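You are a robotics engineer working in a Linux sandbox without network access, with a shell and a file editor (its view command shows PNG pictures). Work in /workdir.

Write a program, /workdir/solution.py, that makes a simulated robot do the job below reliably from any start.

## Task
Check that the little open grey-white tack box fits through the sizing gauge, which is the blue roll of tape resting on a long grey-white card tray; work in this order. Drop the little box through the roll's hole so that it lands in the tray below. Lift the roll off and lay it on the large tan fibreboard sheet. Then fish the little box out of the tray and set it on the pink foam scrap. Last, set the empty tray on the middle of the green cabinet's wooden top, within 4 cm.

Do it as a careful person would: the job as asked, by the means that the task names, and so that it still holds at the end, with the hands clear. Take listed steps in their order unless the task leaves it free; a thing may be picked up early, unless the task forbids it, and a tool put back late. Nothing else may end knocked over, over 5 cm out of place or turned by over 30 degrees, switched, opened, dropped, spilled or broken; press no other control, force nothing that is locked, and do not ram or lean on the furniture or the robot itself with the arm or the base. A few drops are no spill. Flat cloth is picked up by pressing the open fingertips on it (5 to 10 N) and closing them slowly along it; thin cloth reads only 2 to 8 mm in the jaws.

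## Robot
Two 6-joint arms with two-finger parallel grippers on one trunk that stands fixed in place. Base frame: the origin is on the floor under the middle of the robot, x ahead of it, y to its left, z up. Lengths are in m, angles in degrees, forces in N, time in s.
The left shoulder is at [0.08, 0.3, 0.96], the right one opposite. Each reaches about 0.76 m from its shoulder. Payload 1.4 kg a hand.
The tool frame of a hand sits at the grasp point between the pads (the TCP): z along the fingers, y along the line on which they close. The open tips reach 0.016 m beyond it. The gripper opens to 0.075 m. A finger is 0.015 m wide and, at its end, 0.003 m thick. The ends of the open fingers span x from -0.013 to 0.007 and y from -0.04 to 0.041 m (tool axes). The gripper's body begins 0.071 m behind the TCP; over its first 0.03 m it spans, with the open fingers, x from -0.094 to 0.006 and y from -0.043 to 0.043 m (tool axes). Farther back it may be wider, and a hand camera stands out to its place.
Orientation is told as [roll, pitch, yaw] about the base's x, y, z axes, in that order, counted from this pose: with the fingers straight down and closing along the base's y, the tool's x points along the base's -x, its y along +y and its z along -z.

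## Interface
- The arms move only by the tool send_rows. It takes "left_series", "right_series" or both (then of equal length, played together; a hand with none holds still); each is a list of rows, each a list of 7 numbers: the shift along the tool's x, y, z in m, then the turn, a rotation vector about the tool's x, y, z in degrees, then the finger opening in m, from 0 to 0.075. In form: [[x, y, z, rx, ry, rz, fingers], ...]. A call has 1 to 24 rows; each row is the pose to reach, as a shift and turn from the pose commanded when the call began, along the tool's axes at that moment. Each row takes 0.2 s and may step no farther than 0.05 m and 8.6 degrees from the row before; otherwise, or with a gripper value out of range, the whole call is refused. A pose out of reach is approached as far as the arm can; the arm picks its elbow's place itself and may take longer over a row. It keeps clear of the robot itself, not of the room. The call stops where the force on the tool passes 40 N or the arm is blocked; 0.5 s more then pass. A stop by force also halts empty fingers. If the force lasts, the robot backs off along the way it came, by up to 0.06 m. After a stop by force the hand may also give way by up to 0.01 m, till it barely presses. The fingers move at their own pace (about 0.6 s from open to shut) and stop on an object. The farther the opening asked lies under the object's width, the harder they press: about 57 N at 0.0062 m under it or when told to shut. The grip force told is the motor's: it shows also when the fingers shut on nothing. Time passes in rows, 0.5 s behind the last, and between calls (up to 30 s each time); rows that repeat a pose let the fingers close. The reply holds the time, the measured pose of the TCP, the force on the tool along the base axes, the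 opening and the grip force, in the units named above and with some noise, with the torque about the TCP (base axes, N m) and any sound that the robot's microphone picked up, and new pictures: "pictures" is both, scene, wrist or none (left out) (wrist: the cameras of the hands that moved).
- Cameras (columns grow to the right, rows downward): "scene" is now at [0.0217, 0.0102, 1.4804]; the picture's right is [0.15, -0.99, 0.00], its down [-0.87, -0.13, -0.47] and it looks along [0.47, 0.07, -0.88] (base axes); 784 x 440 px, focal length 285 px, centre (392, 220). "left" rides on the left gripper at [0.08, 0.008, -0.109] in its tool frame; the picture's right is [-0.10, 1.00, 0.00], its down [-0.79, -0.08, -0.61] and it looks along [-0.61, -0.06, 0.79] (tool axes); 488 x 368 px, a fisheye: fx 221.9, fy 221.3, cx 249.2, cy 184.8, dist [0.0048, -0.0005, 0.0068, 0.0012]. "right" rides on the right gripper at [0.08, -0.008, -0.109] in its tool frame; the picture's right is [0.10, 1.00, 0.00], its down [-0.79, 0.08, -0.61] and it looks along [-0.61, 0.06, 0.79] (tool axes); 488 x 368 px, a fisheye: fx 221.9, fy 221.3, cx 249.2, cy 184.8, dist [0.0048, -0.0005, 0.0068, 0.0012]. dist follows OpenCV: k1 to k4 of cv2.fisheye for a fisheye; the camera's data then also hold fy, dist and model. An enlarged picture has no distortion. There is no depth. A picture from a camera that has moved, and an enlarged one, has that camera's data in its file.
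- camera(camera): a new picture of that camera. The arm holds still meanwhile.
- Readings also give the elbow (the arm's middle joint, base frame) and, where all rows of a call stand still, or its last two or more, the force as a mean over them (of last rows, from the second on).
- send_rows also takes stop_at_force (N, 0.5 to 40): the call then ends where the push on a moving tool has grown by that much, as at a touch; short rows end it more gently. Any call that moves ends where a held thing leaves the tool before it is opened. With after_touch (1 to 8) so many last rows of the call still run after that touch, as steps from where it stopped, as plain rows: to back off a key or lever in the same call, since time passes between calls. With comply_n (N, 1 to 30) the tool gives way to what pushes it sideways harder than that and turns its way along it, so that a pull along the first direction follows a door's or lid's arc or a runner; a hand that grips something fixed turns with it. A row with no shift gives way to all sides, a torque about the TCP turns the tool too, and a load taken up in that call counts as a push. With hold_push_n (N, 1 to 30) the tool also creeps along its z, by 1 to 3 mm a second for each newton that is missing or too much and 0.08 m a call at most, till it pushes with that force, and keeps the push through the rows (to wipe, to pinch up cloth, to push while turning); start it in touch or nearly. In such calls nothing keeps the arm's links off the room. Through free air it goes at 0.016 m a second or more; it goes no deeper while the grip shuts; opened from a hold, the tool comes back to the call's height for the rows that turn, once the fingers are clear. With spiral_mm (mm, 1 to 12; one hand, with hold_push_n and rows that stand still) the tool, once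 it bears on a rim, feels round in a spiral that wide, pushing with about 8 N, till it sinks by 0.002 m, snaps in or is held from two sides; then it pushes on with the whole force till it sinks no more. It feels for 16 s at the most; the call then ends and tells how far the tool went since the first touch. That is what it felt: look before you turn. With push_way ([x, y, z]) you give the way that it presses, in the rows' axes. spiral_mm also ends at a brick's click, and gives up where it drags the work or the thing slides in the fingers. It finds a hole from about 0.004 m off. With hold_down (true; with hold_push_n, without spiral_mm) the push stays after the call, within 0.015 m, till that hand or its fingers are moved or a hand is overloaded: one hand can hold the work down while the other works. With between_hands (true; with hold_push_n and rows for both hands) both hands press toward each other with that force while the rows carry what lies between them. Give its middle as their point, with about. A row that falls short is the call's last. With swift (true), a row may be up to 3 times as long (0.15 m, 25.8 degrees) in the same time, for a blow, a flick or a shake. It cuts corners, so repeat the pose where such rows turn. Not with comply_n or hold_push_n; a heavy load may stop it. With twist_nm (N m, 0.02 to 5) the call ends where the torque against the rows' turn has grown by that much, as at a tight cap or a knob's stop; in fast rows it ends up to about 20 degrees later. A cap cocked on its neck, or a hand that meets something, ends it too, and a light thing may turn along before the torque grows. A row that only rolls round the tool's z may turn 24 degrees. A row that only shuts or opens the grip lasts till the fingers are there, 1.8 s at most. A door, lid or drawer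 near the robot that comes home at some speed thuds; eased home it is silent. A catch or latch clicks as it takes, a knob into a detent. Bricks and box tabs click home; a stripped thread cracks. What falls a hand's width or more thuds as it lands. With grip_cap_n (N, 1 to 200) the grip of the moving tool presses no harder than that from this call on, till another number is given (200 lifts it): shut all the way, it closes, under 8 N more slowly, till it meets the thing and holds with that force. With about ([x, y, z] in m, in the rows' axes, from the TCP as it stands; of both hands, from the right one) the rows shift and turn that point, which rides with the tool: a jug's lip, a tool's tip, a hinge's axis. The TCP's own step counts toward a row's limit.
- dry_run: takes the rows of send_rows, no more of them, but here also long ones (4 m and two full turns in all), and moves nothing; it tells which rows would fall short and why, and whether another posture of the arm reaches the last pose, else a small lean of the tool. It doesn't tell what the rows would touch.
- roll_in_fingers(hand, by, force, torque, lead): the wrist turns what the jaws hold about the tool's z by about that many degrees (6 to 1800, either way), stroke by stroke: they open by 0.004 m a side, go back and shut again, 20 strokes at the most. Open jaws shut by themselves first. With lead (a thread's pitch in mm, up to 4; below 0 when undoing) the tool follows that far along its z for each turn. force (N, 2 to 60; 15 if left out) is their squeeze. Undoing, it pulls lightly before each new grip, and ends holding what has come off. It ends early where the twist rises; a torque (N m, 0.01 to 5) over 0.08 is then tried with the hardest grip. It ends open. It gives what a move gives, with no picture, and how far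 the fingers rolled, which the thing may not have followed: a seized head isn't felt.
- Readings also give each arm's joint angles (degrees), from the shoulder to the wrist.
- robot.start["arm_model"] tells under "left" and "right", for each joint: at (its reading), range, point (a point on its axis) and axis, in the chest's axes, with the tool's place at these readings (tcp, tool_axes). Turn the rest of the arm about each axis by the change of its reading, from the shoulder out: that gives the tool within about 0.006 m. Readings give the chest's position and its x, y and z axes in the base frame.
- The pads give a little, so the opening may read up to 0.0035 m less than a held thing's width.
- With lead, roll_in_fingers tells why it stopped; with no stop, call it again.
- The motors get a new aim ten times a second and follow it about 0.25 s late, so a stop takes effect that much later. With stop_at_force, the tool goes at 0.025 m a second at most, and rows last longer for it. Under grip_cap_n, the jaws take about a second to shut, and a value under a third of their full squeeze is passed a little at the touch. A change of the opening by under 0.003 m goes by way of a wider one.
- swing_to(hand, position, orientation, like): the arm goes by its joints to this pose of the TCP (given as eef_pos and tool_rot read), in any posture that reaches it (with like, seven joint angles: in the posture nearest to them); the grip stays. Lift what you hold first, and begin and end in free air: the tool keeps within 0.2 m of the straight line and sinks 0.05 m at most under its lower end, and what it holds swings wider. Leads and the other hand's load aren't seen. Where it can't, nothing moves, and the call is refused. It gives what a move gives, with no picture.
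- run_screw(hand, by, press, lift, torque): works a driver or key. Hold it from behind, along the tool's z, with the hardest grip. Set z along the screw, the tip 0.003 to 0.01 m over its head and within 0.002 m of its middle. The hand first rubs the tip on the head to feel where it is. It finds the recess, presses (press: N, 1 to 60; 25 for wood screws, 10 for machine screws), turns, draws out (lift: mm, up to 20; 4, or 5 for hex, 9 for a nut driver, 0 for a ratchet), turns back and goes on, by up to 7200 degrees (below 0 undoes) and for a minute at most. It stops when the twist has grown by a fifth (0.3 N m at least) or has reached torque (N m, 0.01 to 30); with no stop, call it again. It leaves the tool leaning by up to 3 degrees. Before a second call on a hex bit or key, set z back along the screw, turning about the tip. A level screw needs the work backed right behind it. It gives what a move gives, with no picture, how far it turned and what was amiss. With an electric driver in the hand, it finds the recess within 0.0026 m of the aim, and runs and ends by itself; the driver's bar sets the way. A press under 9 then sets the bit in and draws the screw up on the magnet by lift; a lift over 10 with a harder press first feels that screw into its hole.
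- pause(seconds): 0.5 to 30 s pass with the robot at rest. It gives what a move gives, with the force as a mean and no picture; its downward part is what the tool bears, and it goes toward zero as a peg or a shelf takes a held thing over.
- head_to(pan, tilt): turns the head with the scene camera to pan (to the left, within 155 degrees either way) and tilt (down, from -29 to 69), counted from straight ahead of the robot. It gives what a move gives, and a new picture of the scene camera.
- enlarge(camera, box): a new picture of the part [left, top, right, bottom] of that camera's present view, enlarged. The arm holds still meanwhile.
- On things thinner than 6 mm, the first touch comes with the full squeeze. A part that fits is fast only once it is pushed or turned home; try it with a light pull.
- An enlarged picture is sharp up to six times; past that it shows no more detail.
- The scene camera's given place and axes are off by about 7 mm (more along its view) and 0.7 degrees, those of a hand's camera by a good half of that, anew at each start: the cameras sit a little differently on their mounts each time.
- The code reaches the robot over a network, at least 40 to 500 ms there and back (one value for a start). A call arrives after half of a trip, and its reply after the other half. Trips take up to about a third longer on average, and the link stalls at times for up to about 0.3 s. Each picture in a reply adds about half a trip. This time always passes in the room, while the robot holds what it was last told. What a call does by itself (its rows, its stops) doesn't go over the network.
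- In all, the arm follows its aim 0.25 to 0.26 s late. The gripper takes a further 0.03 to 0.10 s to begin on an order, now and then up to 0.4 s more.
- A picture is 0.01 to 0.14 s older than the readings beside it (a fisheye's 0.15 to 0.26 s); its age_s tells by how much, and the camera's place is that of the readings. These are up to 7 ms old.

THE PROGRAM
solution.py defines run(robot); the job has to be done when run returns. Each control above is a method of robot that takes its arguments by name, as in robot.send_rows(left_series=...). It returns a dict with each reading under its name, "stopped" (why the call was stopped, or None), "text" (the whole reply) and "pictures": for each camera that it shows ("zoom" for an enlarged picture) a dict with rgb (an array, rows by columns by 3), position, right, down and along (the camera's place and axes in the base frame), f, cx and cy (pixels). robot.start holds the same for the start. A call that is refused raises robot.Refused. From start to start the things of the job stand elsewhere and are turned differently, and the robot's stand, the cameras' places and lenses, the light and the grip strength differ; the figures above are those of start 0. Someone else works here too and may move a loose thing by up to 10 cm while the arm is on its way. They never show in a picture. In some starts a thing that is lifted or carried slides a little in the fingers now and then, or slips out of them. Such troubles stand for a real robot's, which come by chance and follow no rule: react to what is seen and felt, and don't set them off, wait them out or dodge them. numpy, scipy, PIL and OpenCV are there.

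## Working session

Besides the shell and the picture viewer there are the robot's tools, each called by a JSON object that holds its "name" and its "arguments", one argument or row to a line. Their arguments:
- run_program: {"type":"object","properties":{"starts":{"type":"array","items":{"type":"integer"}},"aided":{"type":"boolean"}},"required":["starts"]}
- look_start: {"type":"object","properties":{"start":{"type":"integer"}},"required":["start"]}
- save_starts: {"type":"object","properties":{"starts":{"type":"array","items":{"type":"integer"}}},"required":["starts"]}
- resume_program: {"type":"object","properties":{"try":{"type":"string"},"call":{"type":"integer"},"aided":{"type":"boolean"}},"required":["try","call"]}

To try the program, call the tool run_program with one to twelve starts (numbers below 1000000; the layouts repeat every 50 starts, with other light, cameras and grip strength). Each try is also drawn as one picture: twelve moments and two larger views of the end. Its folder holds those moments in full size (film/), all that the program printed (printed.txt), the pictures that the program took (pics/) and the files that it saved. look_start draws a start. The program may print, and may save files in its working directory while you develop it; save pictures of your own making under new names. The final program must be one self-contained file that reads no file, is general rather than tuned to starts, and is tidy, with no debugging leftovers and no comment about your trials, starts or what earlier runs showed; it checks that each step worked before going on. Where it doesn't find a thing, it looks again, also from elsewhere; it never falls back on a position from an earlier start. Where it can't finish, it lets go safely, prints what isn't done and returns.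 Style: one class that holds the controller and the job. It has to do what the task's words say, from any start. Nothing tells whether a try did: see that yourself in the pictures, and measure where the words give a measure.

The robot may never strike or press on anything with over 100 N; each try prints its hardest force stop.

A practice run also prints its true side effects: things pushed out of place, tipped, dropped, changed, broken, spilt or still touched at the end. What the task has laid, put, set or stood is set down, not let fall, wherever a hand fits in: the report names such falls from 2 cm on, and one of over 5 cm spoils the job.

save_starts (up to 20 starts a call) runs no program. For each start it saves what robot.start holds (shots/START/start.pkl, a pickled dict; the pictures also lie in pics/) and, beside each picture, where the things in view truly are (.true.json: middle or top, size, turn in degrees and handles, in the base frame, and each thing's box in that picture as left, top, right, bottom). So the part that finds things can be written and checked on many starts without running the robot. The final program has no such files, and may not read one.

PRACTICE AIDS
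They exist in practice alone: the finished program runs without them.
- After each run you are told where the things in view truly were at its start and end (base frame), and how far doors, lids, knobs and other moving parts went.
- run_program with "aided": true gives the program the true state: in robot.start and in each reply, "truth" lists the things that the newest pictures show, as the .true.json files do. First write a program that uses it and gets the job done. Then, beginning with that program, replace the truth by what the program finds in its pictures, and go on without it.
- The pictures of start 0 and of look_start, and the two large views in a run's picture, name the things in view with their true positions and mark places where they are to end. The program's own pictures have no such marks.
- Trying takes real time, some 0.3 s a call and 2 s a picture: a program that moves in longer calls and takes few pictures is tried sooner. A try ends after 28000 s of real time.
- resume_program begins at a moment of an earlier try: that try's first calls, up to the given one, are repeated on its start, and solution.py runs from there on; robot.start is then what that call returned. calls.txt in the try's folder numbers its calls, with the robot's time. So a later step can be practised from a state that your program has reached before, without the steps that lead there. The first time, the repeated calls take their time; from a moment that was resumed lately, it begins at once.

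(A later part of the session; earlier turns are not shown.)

```bash
cd /workdir; ls; ls dev runs; wc -l dev/*.py; sed -n 1,330p dev/main.py
```

```text
dev
pics
runs
shots
solution.py
start0
dev:
__pycache__
a.png
b.png
lay.py
lib.py
m0.png
m20.png
main.py
mont.py
summ.py
t1.py
t2.py
t3.py
t4.py
t5.py
t6.py
tail.py
vis.py

runs:
002_start1
004_start0
005_start0
006_start11
006_start2
006_start21
006_start29
006_start34
   16 dev/lay.py
   62 dev/lib.py
 1175 dev/main.py
   17 dev/mont.py
   13 dev/summ.py
   16 dev/t1.py
   53 dev/t2.py
   22 dev/t3.py
   40 dev/t4.py
   41 dev/t5.py
   25 dev/t6.py
   51 dev/tail.py
   90 dev/vis.py
 1621 total
"""Gauge the tack box through the tape roll, then put roll, box and tray in their places.

The head camera surveys the cabinet top before and after every step.  Close to a
thing, the hand camera fits that thing's edge model, which tells where the hand
truly is.  Grasp and set-down are planned together, for reach and clearance.
Lengths are in metres, angles in degrees, poses are 4 x 4 matrices in the base frame.
"""
import itertools

import cv2
import numpy as np
from scipy.spatial.transform import Rotation

# The things.  A solid's frame lies in its middle, with z toward its opening.
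TOP_Z = 0.87
FLAT = 0.002
SIZE = {"box": np.array([0.050, 0.036, 0.016]), "tray": np.array([0.135, 0.075, 0.030]),
        "roll": np.array([0.112, 0.112, 0.025]), "top": np.array([0.592, 0.560, 0.030])}
WALL = {"box": 0.0015, "tray": 0.0034, "roll": 0.0165}
TAPER = {"box": 0.001, "tray": 0.0017, "top": 0.0}
CORE_RADIUS = 0.0425
SOLIDS = ("roll", "tray", "box")
FLATS = ("sheet", "foam")
CORNERS = np.array(list(itertools.product((-0.5, 0.5), repeat=3)))

# The robot.  Hand measures are in the tool frame.
SIDE = {"left": 1.0, "right": -1.0}
DOWN = np.diag([-1.0, 1.0, -1.0])
UP = np.array([0.0, 0.0, 1.0])
TIP = np.array([0.0, 0.0, 0.016])
CAMERA = np.array([0.088, 0.0, -0.119])
CAMERA_RADIUS = 0.017
OPEN = 0.075
TILTS = np.arange(-30.0, 53.0, 4.0)

# The plan view of the room on which colours and flat things are mapped.
CELL = 0.002
MAP_ORIGIN = np.array([0.1, -0.7])
MAP_SHAPE = (700, 575)

# How brightness, warmth and pinkness (rows) rise and fall (columns) outward across an edge.
EDGES = {"rim": [[0, 1], [2, 0], [2, 0]], "cavity": [[1, 0], [0, 0], [0, 0]],
         "foot": [[0.7, 0.7], [2, 0], [2, 0]], "tape": [[0, 0], [0.3, 0], [0, 0]],
         "core": [[0, 0], [0, 0.3], [0, 0]], "foam": [[0, 0], [0, 0], [0, 4]],
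         "sheet": [[0, 0], [0, 1.5], [0, 0]], "top": [[0, 0.5], [0, 2], [0, 0]],
         "finger": [[0.5, 0], [0, 0], [0, 0]]}
EDGE_KIND = {name: index for index, name in enumerate(EDGES)}
EDGE_GAIN = np.array(list(EDGES.values()), np.float32)


def pose(position, rotation=np.eye(3)):
    """Pose matrix, or a stack of them."""
    position = np.asarray(position, float)
    result = np.zeros(np.broadcast_shapes(position.shape[:-1], rotation.shape[:-2]) + (4, 4))
    result[..., :3, :3], result[..., :3, 3], result[..., 3, 3] = rotation, position, 1.0
    return result


def turn(axis, degrees):
    """Rotation matrix about one base axis, or a stack of them."""
    vector = np.multiply.outer(degrees, np.eye(3)["xyz".index(axis)])
    return Rotation.from_rotvec(vector, degrees=True).as_matrix()


def twist(rotation):
    return Rotation.from_matrix(rotation).as_rotvec(degrees=True)


def unit(vectors):
    return vectors / (np.linalg.norm(vectors, axis=-1, keepdims=True) + 1e-12)


def carry_points(frame, points):
    return points @ np.swapaxes(frame[..., :3, :3], -1, -2) + frame[..., None, :3, 3]


def local_points(frame, points):
    return (points - frame[..., None, :3, 3]) @ frame[..., :3, :3]


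def shifted(frame, offset):
    return pose(frame[..., :3, 3] + offset, frame[..., :3, :3])


def levelled(rotation):
    """The nearest rotation that rests on a face."""
    axis = np.abs(rotation[2]).argmax()
    return Rotation.align_vectors([UP], [rotation[:, axis] * np.sign(rotation[2, axis])])[0].as_matrix() @ rotation


def lean(rotation):
    return np.degrees(np.arccos(min(1.0, np.abs(rotation[2]).max())))


def project(picture, points):
    """Pixels of base-frame points."""
    d = (points - picture["position"]) @ np.array([picture["right"], picture["down"], picture["along"]]).T
    if picture.get("model") == "fisheye":
        radius = np.hypot(d[..., 0], d[..., 1]) + 1e-12
        angle = np.arctan2(radius, d[..., 2])
        gain = angle * np.polyval([*picture["dist"][::-1], 1.0], angle ** 2) / radius
    else:
        gain = 1.0 / np.maximum(d[..., 2], 1e-3)
    return np.stack([picture["cx"] + picture["f"] * gain * d[..., 0],
                     picture["cy"] + picture.get("fy", picture["f"]) * gain * d[..., 1]], -1)


def rays(picture, pixels):
    """Lines of sight through pixels of a picture without distortion."""
    flat = (pixels - [picture["cx"], picture["cy"]]) / picture["f"]
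    return flat @ np.array([picture["right"], picture["down"]]) + picture["along"]


def moved_camera(picture, motion):
    axes = {key: motion[:3, :3] @ picture[key] for key in ("right", "down", "along")}
    return {**picture, **axes, "position": motion[:3, :3] @ picture["position"] + motion[:3, 3]}


def sample(image, pixels):
    pixels = pixels.astype(np.float32)
    return cv2.remap(image, pixels[..., 0], pixels[..., 1], cv2.INTER_LINEAR, borderMode=cv2.BORDER_REPLICATE)


def in_picture(picture, pixels):
    return ((pixels >= 0) & (pixels <= np.array(picture["rgb"].shape[1::-1]) - 1)).all(-1)


def colours(rgb, blur):
    """Brightness, warmth and pinkness as logarithms, so that light and colour cast only add offsets."""
    red, green, blue = np.moveaxis(np.log(cv2.GaussianBlur(rgb.astype(np.float32), (0, 0), blur) + 12), 2, 0)
    return np.dstack([(red + green + blue) / 3, red - blue, (red + blue) / 2 - green])


def edge_response(slope, gain):
    return (np.maximum(slope, 0) * gain[..., 0] + np.maximum(-slope, 0) * gain[..., 1]).sum(-1)


def cells(points):
    return (points[..., :2] - MAP_ORIGIN) / CELL


def line(start, end, spacing):
    count = max(2, int(np.linalg.norm(end - start) / spacing))
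    return np.linspace(start, end, count + 2)[1:-1]


def circle(count):
    angle = np.linspace(0, 2 * np.pi, count, endpoint=False)
    return np.c_[np.cos(angle), np.sin(angle), np.zeros(count)]


class Gauger:
    """The controller of both arms and the job."""

    def __init__(self, robot):
        self.robot = robot
        self.reading = robot.start
        self.aim = {hand: self.read_pose(hand) for hand in SIDE}
        self.trim = {hand: np.zeros(3) for hand in SIDE}
        self.bias = {hand: (np.zeros(3), np.eye(3)) for hand in SIDE}
        self.gap = {hand: OPEN for hand in SIDE}
        self.lens = {hand: moved_camera(robot.start["pictures"][hand], np.linalg.inv(self.aim[hand]))
                     for hand in SIDE}
        self.mount = {}
        self.parked = set()
        self.head = None
        self.head_fix = np.eye(4)
        self.things = {}
        self.outline = {}
        self.held = None
        self.box_dropped = False
        self.shell = {name: self.shell_points(name) for name in SOLIDS}
        columns, rows = np.meshgrid(np.arange(MAP_SHAPE[1]), np.arange(MAP_SHAPE[0]))
        self.floor_plan = np.dstack([MAP_ORIGIN[0] + CELL * columns, MAP_ORIGIN[1] + CELL * rows,
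                                     np.full(MAP_SHAPE, TOP_Z + FLAT)])

    # ------------------------------------------------------------------ shapes

    @staticmethod
    def shell_points(name):
        """Points along a solid's edges, for clearance tests."""
        half = SIZE[name] / 2
        if name == "roll":
            return np.vstack([circle(72) * radius + UP * half[2] * side
                              for radius in (half[0], half[0] - WALL[name]) for side in (-1, 1)])
        inner = half - [WALL[name], WALL[name], 0]
        points = [CORNERS * 2 * half]
        for a, b in itertools.combinations(CORNERS * 2, 2):
            if (a != b).sum() == 1:
                points.append(line(a * half, b * half, 0.004))
                if a[2] == b[2] == 1:
                    points.append(line(a * inner, b * inner, 0.004))
        return np.vstack(points)

    @staticmethod
    def solid_distance(name, points, hollow=True):
        """Roughly how far points in a solid's frame lie outside its material."""
        beyond = np.abs(points) - SIZE[name] / 2
        if name == "roll":
            sideways = np.hypot(points[..., 0], points[..., 1]) - SIZE[name][0] / 2
            cavity = -sideways - WALL[name]
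        else:
            sideways = beyond[..., :2].max(-1)
            cavity = np.minimum(-sideways, points[..., 2] + SIZE[name][2] / 2) - WALL[name]
        outside = np.maximum(sideways, beyond[..., 2])
        return np.maximum(outside, cavity) if hollow else outside

    @staticmethod
    def hand_distance(points, gap):
        """Roughly how far points in the tool frame lie outside the wedge fingers and the gripper's body."""
        x, aside, back = points[..., 0], np.abs(points[..., 1]) - gap / 2, TIP[2] - points[..., 2]
        finger = np.maximum.reduce([-back, back - 0.09, x - 0.007, (-x - 0.007 - 0.85 * back) * 0.76,
                                    -aside, (aside - 0.003 - 0.28 * back) * 0.96])
        body = np.maximum.reduce([x - 0.007, -0.094 - x, np.abs(points[..., 1]) - 0.07, 0.08 - back])
        return np.minimum(finger, body)

    def edges(self, name, eye):
        """The edges of a model that show from an eye in its frame: points, tangents, outward ways, kinds."""
        if name in FLATS:
            points = self.outline[name]
            tangents = unit(np.roll(points, -1, 0) - np.roll(points, 1, 0))
            return points, tangents, np.cross(tangents, UP), np.full(len(points), EDGE_KIND[name])
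        if name == "roll":
            radius, _, height = SIZE[name] / 2
            out = circle(72)
            top = UP * height * np.sign(eye[2])
            tape = out * radius + np.where((out @ eye > radius)[:, None], -top, top)
            out = np.vstack([out, out])
            kinds = np.repeat([EDGE_KIND["tape"], EDGE_KIND["core"]], 72)
            return np.vstack([tape, out[:72] * CORE_RADIUS + top]), np.cross(UP, out), out, kinds
        pieces = self.finger_edges(name) if name in SIDE else self.block_edges(name, eye)
        rows = [(point, unit(end - start), out, EDGE_KIND[kind])
                for start, end, out, kind, spacing in pieces for point in line(start, end, spacing)]
        return tuple(np.array(column) for column in zip(*rows))

    @staticmethod
    def block_edges(name, eye):
        half = SIZE[name] / 2
        spacing = half[0] / 9
        foot = half - [TAPER[name], TAPER[name], 0]
        facing = lambda axis, sign: eye[axis] * sign > half[axis]
        for a, b in itertools.combinations(CORNERS * 2, 2):
            if (a != b).sum() != 1:
                continue
            out = (a + b) / 2
            first, second = np.flatnonzero(out)
            start, end = (corner * (half if corner[2] > 0 else foot) for corner in (a, b))
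            if facing(first, out[first]) != facing(second, out[second]) and (out[2] or abs(unit(eye)[2]) < 0.8):
                kind = "top" if name == "top" else "rim" if out[2] > 0 and facing(2, 1) else "foot"
                yield start, end, out, kind, spacing
            if name != "top" and out[2] > 0 and facing(2, 1):
                inner = half - [WALL[name], WALL[name], 0]
                yield a * inner, b * inner, out * [1, 1, 0], "cavity", spacing

    def finger_edges(self, hand):
        """The outline of both fingertips as the hand's own camera sees it, about the point between them."""
        back = [(0.0055, 0.0030, -0.0015), (0.0055, 0.0060, -0.0140), (0.0055, 0.0085, -0.0260)]
        pad = [(0.0030, 0.0, 0.0), (-0.0070, 0.0, -0.0005), (-0.0220, 0.0, -0.0180)]
        for side in (-1, 1):
            place = lambda p: np.array([p[0], side * (p[1] + self.reading[hand + "_finger_gap"] / 2), p[2]])
            for chain, way in ((back, side), (pad, -side)):
                for a, b in zip(chain, chain[1:]):
                    yield place(a), place(b), np.array([0.0, way, 0.0]), "finger", 0.0012
            yield place((0.0055, 0.0005, 0.0)), place((0.0055, 0.0028, 0.0)), UP, "finger", 0.0004

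    def radius(self, name):
        if name in FLATS:
            return np.linalg.norm(self.outline[name], axis=1).max()
        return 0.045 if name in SIDE else np.linalg.norm(SIZE[name]) / 2 * (0.75 if name == "roll" else 1.0)

    def height(self, name):
        """The level of a solid's highest point."""
        return carry_points(self.things[name], self.shell[name])[:, 2].max()

    def depth_map(self, name):
        """How far each cell of the plan view lies inside a flat thing or the top; below zero outside it."""
        outline = self.outline[name] if name in FLATS else CORNERS[[1, 3, 7, 5]] * SIZE[name]
        mask = np.zeros(MAP_SHAPE, np.uint8)
        cv2.fillPoly(mask, [np.round(cells(carry_points(self.things[name], outline))).astype(np.int32)], 1)
        inside, outside = (cv2.distanceTransform(m, cv2.DIST_L2, 5) for m in (mask, 1 - mask))
        return (inside - outside) * CELL

    @staticmethod
    def on_map(plan, points):
        index = np.clip(np.round(cells(points)).astype(int), 0, np.array(MAP_SHAPE[::-1]) - 1)
        return plan[index[..., 1], index[..., 0]]

    # ------------------------------------------------------------ model fitting

    def visible(self, name, points, picture):
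        """Which points of a thing are hidden neither by another solid nor by the hand that looks."""
        steps = np.arange(0.004, 0.12, 0.002)[:, None]
        sight = (points[:, None] + unit(picture["position"] - points)[:, None] * steps).reshape(-1, 3)
        hidden = np.zeros(len(sight), bool)
        if name not in SIDE:
            for other in SOLIDS:
                if other != name and other in self.things:
                    hidden |= self.solid_distance(other, local_points(self.things[other], sight)) < 0.001
            if "tool" in picture:
                hidden |= self.hand_distance(local_points(picture["tool"], sight), picture["gap"]) < 0.001
        return ~hidden.reshape(len(points), -1).any(1) & in_picture(picture, project(picture, points))

    def seen_edges(self, name, frame, picture, view):
        """A model's visible edge points, with their pixels and outward normals in a view, and their share."""
        points, tangents, outward, kinds = self.edges(name, local_points(frame, picture["position"][None])[0])
        keep = self.visible(name, carry_points(frame, points), picture)
        pixels, ahead, outside = (project(view, carry_points(frame, points[keep] + 1e-4 * way))
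                                  for way in (0.0, tangents[keep], outward[keep]))
        normals = unit(ahead - pixels)[:, ::-1] * [-1, 1]
        normals *= np.sign((normals * (outside - pixels)).sum(1))[:, None]
        return points[keep], pixels, normals, kinds[keep], keep.mean()

    @staticmethod
    def facing_view(picture, centre, half_width, scale):
        """The picture redrawn as a camera would see it that looks straight at a point; scale in pixels a metre."""
        distance = np.linalg.norm(centre - picture["position"])
        along = unit(centre - picture["position"])
        right = unit(np.cross(picture["down"], along))
        view = {"position": picture["position"], "right": right, "down": np.cross(along, right), "along": along}
        native = np.linalg.norm(project(picture, centre + 1e-3 * right) - project(picture, centre)) * 1e3
        scale = min(scale, 1.2 * native)
        middle = int(half_width * scale) + 12
        view.update(f=scale * distance, cx=middle, cy=middle)
        grid = np.dstack(np.meshgrid(np.arange(2 * middle + 1), np.arange(2 * middle + 1)))
        source = colours(picture["rgb"], max(0.8, 0.6 * native / scale))
        view["colours"] = sample(source, project(picture, picture["position"] + rays(view, grid)))
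        return view

    def search(self, name, picture, guesses, reach):
        """The likeliest few poses among guesses about one point, each slid over the picture by up to reach."""
```

```bash
cd /workdir; sed -n 330,760p dev/main.py
```

```text
        """The likeliest few poses among guesses about one point, each slid over the picture by up to reach."""
        centre, radius = guesses[0][:3, 3], self.radius(name)
        distance = np.linalg.norm(centre - picture["position"])
        view = self.facing_view(picture, centre, 1.4 * radius + reach, 40 / radius)
        down, across = np.gradient(view["colours"], axis=(0, 1))
        span = int(reach * view["f"] / distance) + 1
        maps, found = {}, []
        for guess in guesses:
            _, pixels, normals, kinds, _ = self.seen_edges(name, guess, picture, view)
            ways = np.round(np.arctan2(normals[:, 1], normals[:, 0]) * 8 / np.pi).astype(int) % 16
            total = np.zeros((2 * span + 1, 2 * span + 1), np.float32)
            for (u, v), key in zip(np.clip(np.round(pixels).astype(int), 0, len(down) - 1), zip(kinds, ways)):
                if key not in maps:
                    angle = key[1] * np.pi / 8
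                    response = edge_response(across * np.cos(angle) + down * np.sin(angle), EDGE_GAIN[key[0]])
                    strength = np.minimum(response / 0.08, 1).astype(np.float32)
                    maps[key] = np.pad(0.7 * cv2.dilate(strength, np.ones((3, 3))) + 0.3 * strength, span)
                total += maps[key][v:v + 2 * span + 1, u:u + 2 * span + 1]
            v, u = np.unravel_index(total.argmax(), total.shape)
            sight = rays(view, np.array([view["cx"] + u - span, view["cy"] + v - span]))
            position = view["position"] + unit(sight) * np.linalg.norm(guess[:3, 3] - view["position"])
            found.append((total.max() / (len(pixels) + 10), pose(position, guess[:3, :3])))
        return [frame for _, frame in sorted(found, key=lambda pair: -pair[0])[:4]]

    @staticmethod
    def snap(view, pixels, normals, kinds, span):
        """The best edge within span pixels along each normal, and how clear it is."""
        steps = np.arange(-span - 1, span + 2)
        profile = sample(view["colours"], pixels[:, None] + steps[:, None] * normals[:, None])
        response = edge_response((profile[:, 2:] - profile[:, :-2]) / 2, EDGE_GAIN[kinds][:, None])
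        steps = steps[1:-1]
        best = np.clip((response * np.exp(-0.5 * (steps / span) ** 2)).argmax(1), 1, len(steps) - 2)
        before, peak, after = (response[np.arange(len(best)), best + k] for k in (-1, 0, 1))
        offset = steps[best] + np.clip(0.5 * (after - before) / np.maximum(2 * peak - before - after, 1e-6), -1, 1)
        return pixels + offset[:, None] * normals, np.clip((peak - 0.008) / 0.02, 0, 1)

    def refine(self, name, picture, view, frame, prior, spread):
        """Draw a pose onto the picture's edges.  Gives the pose and the share of its edges that were found."""
        nudge = lambda f, d: pose(f[:3, 3] + d[:3], Rotation.from_rotvec(d[3:], degrees=True).as_matrix() @ f[:3, :3])
        stiffness = np.asarray(spread, float) ** -2
        probe = np.array([1e-5] * 3 + [1e-2] * 3)
        for span in (10, 8, 6, 4, 3, 3):
            points, pixels, normals, kinds, share = self.seen_edges(name, frame, picture, view)
            if share < 0.15:
                return frame, 0.0
            targets, clarity = self.snap(view, pixels, normals, kinds, span)
            miss = lambda f: ((project(view, carry_points(f, points)) - targets) * normals).sum(1)
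            for _ in range(2):
                error = miss(frame)
                slope = np.stack([miss(nudge(frame, step)) - error for step in np.diag(probe)], 1) / probe
                weight = clarity / (1 + (4 * error / span) ** 2) / 4
                offset = np.r_[frame[:3, 3] - prior[:3, 3], twist(frame[:3, :3] @ prior[:3, :3].T)]
                frame = nudge(frame, -np.linalg.solve(slope.T @ (slope * weight[:, None]) + np.diag(stiffness),
                                                      slope.T @ (weight * error) + stiffness * offset))
        return frame, (clarity * (np.abs(miss(frame)) < 1.5)).sum() / (len(points) + 5)

    def fit(self, name, picture, guess, reach, spread, yaws=(0,), depths=(0,)):
        """Find a model near a guess.  spread: how far its height (m) and its lean (degrees) may be off."""
        sight = unit(guess[:3, 3] - picture["position"])
        guesses = [pose(guess[:3, 3] + sight * depth, turn("z", yaw) @ guess[:3, :3])
                   for depth in depths for yaw in ((0,) if name == "roll" else yaws)]
        spread = [0.05, 0.05, spread[0], spread[1], spread[1], 0.01 if name == "roll" else 30]
        radius = self.radius(name)
        fits = []
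        for start in self.search(name, picture, guesses, reach):
            view = self.facing_view(picture, start[:3, 3], 1.5 * radius, 110 / radius if name != "top" else 600)
            prior = pose([*start[:2, 3], guess[2, 3]], start[:3, :3])
            fits.append(self.refine(name, picture, view, start, prior, spread))
        return max(fits, key=lambda pair: pair[1])

    # ------------------------------------------------------------------ pictures

    def picture(self, camera, centre=None, radius=0.0):
        """A new picture with its camera in the true place, enlarged about a point if one is given."""
        if camera == "scene":
            whole, fix = self.head, self.head_fix
        else:
            read, true = self.read_pose(camera), self.hand_pose(camera)
            whole = moved_camera(self.lens[camera], read)
            fix = true @ pose(self.mount.get(camera, np.zeros(3))) @ np.linalg.inv(read)
        frame = np.array(whole["rgb"].shape[1::-1])
        low, high = np.zeros(2), frame
        if centre is not None:
            axes = np.array([whole["right"], whole["down"], whole["along"]])
            pixels = project(moved_camera(whole, fix), centre + radius * np.vstack([axes, -axes]))
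            low, high = np.clip(pixels.min(0), 0, frame - 20), np.clip(pixels.max(0), 20, frame)
        if (high - low).min() < 20 or (high - low).max() > 0.55 * frame[0] and camera != "scene" or centre is None:
            result = self.robot.camera(camera=camera)["pictures"][camera]
        else:
            box = [int(value) for value in (*low, *high)]
            result = self.robot.enlarge(camera=camera, box=box)["pictures"]["zoom"]
        result = moved_camera(result, fix)
        if camera != "scene":
            result.update(tool=true, gap=self.reading[camera + "_finger_gap"])
        return result

    def colour_masks(self, picture):
        """Plan-view masks of the things' colours, judged against the wood in the same picture."""
        pixels = project(picture, self.floor_plan)
        plan = sample(colours(picture["rgb"], 0.8), pixels)
        shown = in_picture(picture, pixels)
        if "top" in self.things:
            depth = self.depth_map("top")
            bare, region = shown & (depth > 0), shown & (depth > -0.04)
        else:
            tape = self.blobs(shown & (plan[..., 1] < np.median(plan[..., 1][shown]) - 0.45), 0.003)
            if not tape:
                return {}
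            bare, region = shown & (np.linalg.norm(self.floor_plan - tape[0][1], axis=2) < 0.16), shown
        if not bare.any():
            return {}
        bare &= plan[..., 0] > np.percentile(plan[..., 0][bare], 90) - 0.6
        bright, warm, pink = np.moveaxis(plan - np.median(plan[bare], axis=0), 2, 0)
        foam = (pink > 0.085) & (warm > -0.3) & (bright > -0.6)
        grey = (warm < -0.13) & (warm > -0.5) & (pink > -0.02) & ~foam & (bright > -0.7)
        masks = {"roll": warm < -0.55, "sheet": (warm > 0.17) & (bright > -0.9), "foam": foam,
                 "top": (warm > -0.11) & (bright > -0.55) & (pink > -0.04), "tray": grey, "box": grey}
        return {name: mask & region for name, mask in masks.items()}

    def blobs(self, mask, least_area):
        """The mask's patches with their middles, the largest first."""
        mask = cv2.morphologyEx(mask.astype(np.uint8), cv2.MORPH_OPEN, np.ones((3, 3), np.uint8))
        count, labels, stats, middles = cv2.connectedComponentsWithStats(mask)
        order = sorted(range(1, count), key=lambda i: -stats[i, cv2.CC_STAT_AREA])
        return [(labels == i, np.array([*(MAP_ORIGIN + CELL * middles[i]), TOP_Z + FLAT]))
                for i in order if stats[i, cv2.CC_STAT_AREA] * CELL ** 2 >= least_area]

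    @staticmethod
    def at_level(point, eye, level):
        """A point moved along its line of sight to a height."""
        return eye + (point - eye) * (level - eye[2]) / (point[2] - eye[2])

    def covered(self, picture, names, margin):
        """The cells of the plan view that these solids hide."""
        mask = np.zeros(MAP_SHAPE, np.uint8)
        for name in names:
            if name in self.things:
                points = carry_points(self.things[name], self.shell[name])
                shadow = [self.at_level(point, picture["position"], TOP_Z) for point in points[::3]]
                cv2.fillConvexPoly(mask, cv2.convexHull(np.round(cells(np.array(shadow))).astype(np.int32)), 1)
        return cv2.dilate(mask, np.ones((2 * int(margin / CELL) + 1,) * 2, np.uint8)) > 0

    # -------------------------------------------------------------------- survey

    def turn_head(self, pan, tilt):
        """Aim the head, find the cabinet top, and correct the camera's place so that the top lies level."""
        self.head = self.robot.head_to(pan=pan, tilt=tilt)["pictures"]["scene"]
        masks = self.colour_masks(self.head)
        patches = self.blobs(masks["top"] | masks["sheet"], 0.1) if masks else []
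        if not patches:
            return False
        middle, _, angle = cv2.minAreaRect(np.argwhere(patches[0][0])[:, ::-1].astype(np.float32))
        guess = pose([*(MAP_ORIGIN + CELL * np.array(middle)), TOP_Z - SIZE["top"][2] / 2], turn("z", angle))
        top, quality = self.fit("top", self.head, guess, 0.04, (0.008, 1.0), yaws=(-3, 0, 3, 87, 90, 93))
        if quality < 0.4:
            return False
        eye, level = self.head["position"], levelled(top[:3, :3])
        fix = level @ top[:3, :3].T
        middle = eye + fix @ (top[:3, 3] - eye)
        self.things["top"] = pose([*middle[:2], guess[2, 3]], level)
        self.head_fix = pose(eye - fix @ eye + UP * (guess[2, 3] - middle[2]), fix)
        return True

    def survey(self, needed):
        """Park the hands and find everything with the head camera, trying other views for what is needed."""
        for hand in SIDE:
            self.park(hand)
        for attempt, (pan, tilt) in enumerate([(0, 52), (-15, 58), (15, 58), (0, 45)]):
            if attempt or "top" not in self.things:
                if not self.turn_head(pan, tilt):
                    continue
                if attempt > 1:
                    for hand in SIDE:
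                        self.park(hand, aside=True)
            overview = self.picture("scene", self.things["top"][:3, 3], 0.37)
            masks = self.colour_masks(overview)
            for name in SOLIDS:
                self.things.pop(name, None)
            close_ups = []
            for name in SOLIDS:
                self.find_solid(name, overview, masks[name], close_ups)
            for name in FLATS:
                self.find_flat(name, overview, masks[name])
            if all(name in self.things for name in needed):
                return True
        return False

    def find_solid(self, name, overview, mask, close_ups):
        """Check the places where a solid may be in enlarged pictures, and keep the pose that fits."""
        eye, half = overview["position"], SIZE[name][2] / 2
        mask = mask & ~self.covered(overview, SOLIDS, 0.004) & (self.depth_map("top") > -0.012)
        patches = self.blobs(mask, 0.0004 if name == "box" else 0.0025)
        places = [self.at_level(middle, eye, TOP_Z + half + 0.015 * (name == "roll"))
                  for _, middle in sorted(patches, key=lambda patch: patch[1][0])[:5]]
        if name == "tray" and "roll" in self.things and self.height("roll") > TOP_Z + 0.04:
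            places.insert(0, np.array([*self.things["roll"][:2, 3], TOP_Z + half]))
        if name == "box" and "tray" in self.things:
            inside = carry_points(self.things["tray"], np.array([[x, 0, -0.004] for x in (0, -0.035, 0.035)]))
            places = [*inside, *places] if self.box_dropped else [*places, *inside]
        rests = [np.eye(3)]
        if name == "box":
            rests += [turn("x", 180), turn("x", 90), turn("y", 90)]
        best, best_quality = None, 0.45
        for rest, place in itertools.product(rests, places):
            upright = rest[2, 2] > 0
            close_up = next((picture for centre, picture in close_ups
                             if np.linalg.norm((centre - place)[:2]) + self.radius(name) < 0.085), None)
            if close_up is None:
                close_up = self.picture("scene", place, 0.085)
                close_ups.append((place, close_up))
            yaws = np.arange(0, 180 if abs(rest[2, 2]) > 0.5 else 360, 10 if name == "box" else 6)
            frame, quality = self.fit(name, close_up, pose(place, rest), 0.03, (0.02, 8), yaws)
            quality -= 0.0 if upright else 0.25
            if quality > best_quality and self.supported(name, frame):
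                best, best_quality = self.resting(name, frame, eye), quality
            if best_quality > 0.66:
                break
        if best is not None:
            self.things[name] = best

    def supported(self, name, frame):
        """Whether a fitted pose lies over the top, at a height where the thing can rest."""
        bottom = carry_points(frame, self.shell[name])[:, 2].min() - TOP_Z
        return self.on_map(self.depth_map("top"), frame[:3, 3]) > -0.01 and -0.025 < bottom < 0.075

    def resting(self, name, frame, eye):
        """A fitted pose put down, along its line of sight, on what lies under it."""
        rotation = levelled(frame[:3, :3]) if lean(frame[:3, :3]) < 8 else frame[:3, :3]
        drop = -(self.shell[name] @ rotation[2]).min()
        levels = [TOP_Z]
        if name == "roll":
            levels.append(TOP_Z + SIZE["tray"][2])
        if name == "box":
            for other in ("tray", "roll"):
                if other in self.things:
                    over = local_points(self.things[other], frame[None, :3, 3]) * [1, 1, 0]
                    if self.solid_distance(other, over, hollow=False)[0] < 0:
                        levels.append(self.height(other))
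                        levels[0] = TOP_Z + (WALL["tray"] if other == "tray" else levels[0] - TOP_Z)
        level = min(levels, key=lambda z: abs(z + drop - frame[2, 3]))
        if lean(rotation) > 1 and frame[2, 3] - drop > levels[0] + 0.01:
            return frame
        return pose(self.at_level(frame[:3, 3], eye, level + drop), rotation)

    def find_flat(self, name, overview, mask):
        """Trace a flat thing, unless it still lies as traced before and is now partly hidden."""
        hidden = self.covered(overview, SOLIDS, 0.004)
        patches = self.blobs(mask & ~hidden & (self.depth_map("top") > (-0.04 if name == "sheet" else -0.01)), 0.0003)
        if not patches:
            self.things.pop(name, None)
            return
        patch = np.any([part for part, middle in patches if np.linalg.norm(middle - patches[0][1]) < 0.13], axis=0)
        if name in self.things:
            depth = self.depth_map(name)
            if (depth[patch] > -0.005).mean() > 0.96 and patch.sum() < 0.95 * (depth > 0).sum():
                return
        contours = cv2.findContours(patch.astype(np.uint8), cv2.RETR_EXTERNAL, cv2.CHAIN_APPROX_NONE)[0]
        contour = contours[0] if len(contours) == 1 else cv2.convexHull(np.vstack(contours))
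        ring = MAP_ORIGIN + CELL * contour[::-1 if cv2.contourArea(contour, True) < 0 else 1, 0]
        ring = np.vstack([ring, ring[:1]])
        along = np.r_[0, np.cumsum(np.linalg.norm(np.diff(ring, axis=0), axis=1))]
        marks = np.linspace(0, along[-1], 80, endpoint=False)
        points = np.c_[np.interp(marks, along, ring[:, 0]), np.interp(marks, along, ring[:, 1]),
                       np.full(len(marks), TOP_Z + FLAT)]
        outward = np.cross(unit(np.roll(points, -1, 0) - np.roll(points, 1, 0)), UP)
        pixels = project(overview, points)
        normals = unit(project(overview, points + 1e-4 * outward) - pixels)
        pixels, _ = self.snap({"colours": colours(overview["rgb"], 0.8)}, pixels, normals,
                              np.full(len(marks), EDGE_KIND[name]), 3)
        eye = overview["position"]
        points = np.array([self.at_level(eye + ray, eye, TOP_Z + FLAT) for ray in rays(overview, pixels)])
        moments = cv2.moments(points[:, :2].astype(np.float32))
        middle = np.array([moments["m10"] / moments["m00"], moments["m01"] / moments["m00"], TOP_Z + FLAT])
        self.things[name], self.outline[name] = pose(middle), points - middle

    # ---------------------------------------------------------- looks from a hand

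    def calibrate_camera(self, hand):
        """Find where the hand's camera sits on its mount, from the fingertips in its picture."""
        tips = self.hand_pose(hand) @ pose(TIP)
        picture = self.picture(hand, tips[:3, 3], 0.058)
        view = self.facing_view(picture, tips[:3, 3], 0.07, 3000)
        start = self.search(hand, picture, [tips], 0.012)[0]
        frame, quality = self.refine(hand, picture, view, start, tips, [0.005] * 3 + [0.4] * 3)
        if quality > 0.5:
            self.mount[hand] = tips[:3, :3].T @ (tips[:3, 3] - frame[:3, 3])

    def look_at(self, hand, name, picture=None):
        """Correct where the hand is from a thing seen near its surveyed place.  False if it is not there."""
        known = self.things[name]
        picture = picture or self.picture(hand, known[:3, 3], self.radius(name) + 0.025)
        spread = (0.006, 2.0) if name in FLATS else (0.015, 5.0)
        seen, quality = self.fit(name, picture, known, 0.035, spread, (0, -7, 7), (0, -0.012, 0.012))
        if quality < 0.45:
            return False
        tool = known @ np.linalg.inv(seen) @ picture["tool"]
        change = np.linalg.norm(tool[:3, 3] - picture["tool"][:3, 3])
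        if change > 0.035 or np.linalg.norm(twist(known[:3, :3] @ seen[:3, :3].T)) > 14:
            return False
        self.set_hand_pose(hand, tool)
        return True

    def look_in_hand(self, hand, picture=None):
        """Measure how the held thing sits in the fingers.  False if it is not seen there."""
        _, name, seat = self.held
        expected = self.hand_pose(hand) @ seat
        picture = picture or self.picture(hand, expected[:3, 3], self.radius(name) + 0.015)
        seen, quality = self.fit(name, picture, expected, 0.012, (0.01, 12), (0, -6, 6), (0, -0.008, 0.008))
        if quality < 0.45 or np.linalg.norm(seen[:3, 3] - expected[:3, 3]) > 0.022:
            return False
        self.held = (hand, name, np.linalg.inv(picture["tool"]) @ seen)
        self.things[name] = seen
        return True

    def find_again(self, hand, name):
        """Look round with the hand's camera for a goal that is no longer where it was."""
        picture = self.picture(hand)
        known = self.things[name]
        masks = self.colour_masks(picture)
        for _, middle in self.blobs(masks[name], 0.0008)[:2] if masks else []:
            guess = pose(self.at_level(middle, picture["position"], known[2, 3]), known[:3, :3])
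            seen, quality = self.fit(name, picture, guess, 0.04, (0.005, 2.0), np.arange(0, 360, 8))
            if quality > 0.5:
                self.things[name] = pose([*seen[:2, 3], known[2, 3]], levelled(seen[:3, :3]))
                if name == "roll":
                    self.things["tray"] = shifted(self.things["tray"], self.things[name][:3, 3] - known[:3, 3])
                return True
        return False

    # -------------------------------------------------------------------- motion

    @staticmethod
    def shoulder(hand):
        return np.array([0.06, 0.3 * SIDE[hand], 0.96])

    def read_pose(self, hand):
        rotation = Rotation.from_euler("xyz", self.reading[hand + "_tool_rot"], degrees=True).as_matrix()
        return pose(self.reading[hand + "_eef_pos"], rotation @ DOWN)

    def arm_plane(self, hand, tools):
        away = tools[..., :3, 3] - self.shoulder(hand)
        return turn("z", np.degrees(np.arctan2(away[..., 1], away[..., 0])))

    def biased(self, hand, tools, sign=1):
        """What the readings say when the hand truly stands at these poses; with sign -1, the reverse."""
        offset, rotation = self.bias[hand]
        plane = self.arm_plane(hand, tools)
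        rotation = plane @ (rotation if sign > 0 else rotation.T) @ np.swapaxes(plane, -1, -2)
        return pose(tools[..., :3, 3] + sign * plane @ offset, rotation @ tools[..., :3, :3])

    def hand_pose(self, hand):
        return self.biased(hand, self.read_pose(hand), -1)

    def set_hand_pose(self, hand, tool):
        read = self.read_pose(hand)
        plane = self.arm_plane(hand, read)
        self.bias[hand] = (plane.T @ (read[:3, 3] - tool[:3, 3]), plane.T @ read[:3, :3] @ tool[:3, :3].T @ plane)
        if self.held:
            self.things[self.held[1]] = tool @ self.held[2]

    def posture(self, hand, tools):
        """Inverse kinematics: the stretch left in the arm, the wrist's pitch, and the least room to any joint limit."""
        tools = self.biased(hand, tools)
        wrist = pose(tools[..., :3, 3] + tools[..., :3, :3] @ [-0.044, 0, -0.1664])
        plane = np.swapaxes(self.arm_plane(hand, wrist), -1, -2)
        axes = plane @ tools[..., :3, :3]
        out, _, rise = np.moveaxis((plane @ (wrist[..., :3, 3] - self.shoulder(hand))[..., None])[..., 0], -1, 0)
        slope = np.arctan2(axes[..., 2, 2], axes[..., 0, 2])
        out, rise = out - 0.02 - 0.074 * np.cos(slope), rise - 0.074 * np.sin(slope)
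        upper, fore, span = 0.264, 0.2522, np.hypot(out, rise)
        bend = np.arccos(np.clip((span ** 2 - upper ** 2 - fore ** 2) / (2 * upper * fore), -1, 1))
        lift = np.arctan2(rise, out) + np.arctan2(fore * np.sin(bend), upper + fore * np.cos(bend))
        pitch = np.degrees(lift - bend - slope) - 13.76
        across = axes[..., 0, :] * np.sin(slope)[..., None] - axes[..., 2, :] * np.cos(slope)[..., None]
        roll = np.degrees(np.arctan2(across[..., 1], across[..., 0]))
        yaw = np.degrees(np.arcsin(np.clip(axes[..., 1, 2], -1, 1)))
        room = np.minimum.reduce([88 - np.abs(pitch), 118 - np.abs(roll), 70 - np.abs(yaw), 160 - np.degrees(bend)])
        return upper + fore - span, pitch, room

    def send(self, hand, aims, **options):
        """Command a series of poses as read.  False if the arm was stopped or fell short."""
        self.parked.discard(hand)
        for first in range(0, len(aims), 24):
            chunk = aims[first:first + 24]
            steps = np.linalg.inv(self.aim[hand]) @ chunk
            rows = np.c_[steps[:, :3, 3], twist(steps[:, :3, :3]), np.full(len(steps), self.gap[hand])]
            self.reading = self.robot.send_rows(**{hand + "_series": rows.tolist()}, **options)
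            self.aim[hand] = chunk[-1]
            if self.held:
                self.things[self.held[1]] = self.hand_pose(self.held[0]) @ self.held[2]
            if self.reading["stopped"] or np.linalg.norm(self.read_pose(hand)[:3, 3] - chunk[-1][:3, 3]) > 0.03:
                self.aim[hand], self.trim[hand] = self.read_pose(hand), np.zeros(3)
                return False
        return True

    @staticmethod
    def between(start, end, step):
        """Poses from one to another, at most step and 6 degrees apart, never turning through the wrist's back."""
        angles = [Rotation.from_matrix(p[:3, :3] @ DOWN).as_euler("ZXY", degrees=True) for p in (start, end)]
        count = int(max(np.linalg.norm(end[:3, 3] - start[:3, 3]) / step, np.linalg.norm(angles[1] - angles[0]) / 6)) + 1
        rotations = Rotation.from_euler("ZXY", np.linspace(*angles, count + 1)[1:], degrees=True).as_matrix()
        return pose(np.linspace(start[:3, 3], end[:3, 3], count + 1)[1:], rotations @ DOWN)

    def within_reach(self, hand, tools):
        """The poses, drawn toward the shoulder or tilted outward where the arm could not take them."""
        tools = tools.copy()
        for _ in range(40):
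            stretch, pitch, _ = self.posture(hand, tools)
            far, steep = stretch < 0.002, pitch > 86
            if not (far | steep).any():
                break
            plane = self.arm_plane(hand, tools)
            tools[..., :3, 3] -= 0.002 * plane[..., :3, 0] * far[..., None]
            outward = plane @ turn("y", -1.0 * steep) @ np.swapaxes(plane, -1, -2)
            tools[..., :3, :3] = outward @ tools[..., :3, :3]
        return tools

    def follow(self, hand, tools, step, **options):
        """Move through true poses."""
        stops = [self.aim[hand], *shifted(self.biased(hand, tools), self.trim[hand])]
        return self.send(hand, np.vstack([self.between(a, b, step) for a, b in zip(stops, stops[1:])]), **options)

    def approach(self, hand, tool, tolerance, tries=3, **options):
        """Move straight to a nearby pose, then make up for what the joints' friction holds back."""
        for _ in range(tries + 1):
            if not self.follow(hand, tool[None], 0.012, **options):
                return False
            miss = tool[:3, 3] - self.hand_pose(hand)[:3, 3]
            if np.linalg.norm(miss[:2]) < tolerance[0] and abs(miss[2]) < tolerance[1]:
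                break
            self.trim[hand] = np.clip(self.trim[hand] + 0.8 * miss, -0.012, 0.012)
```

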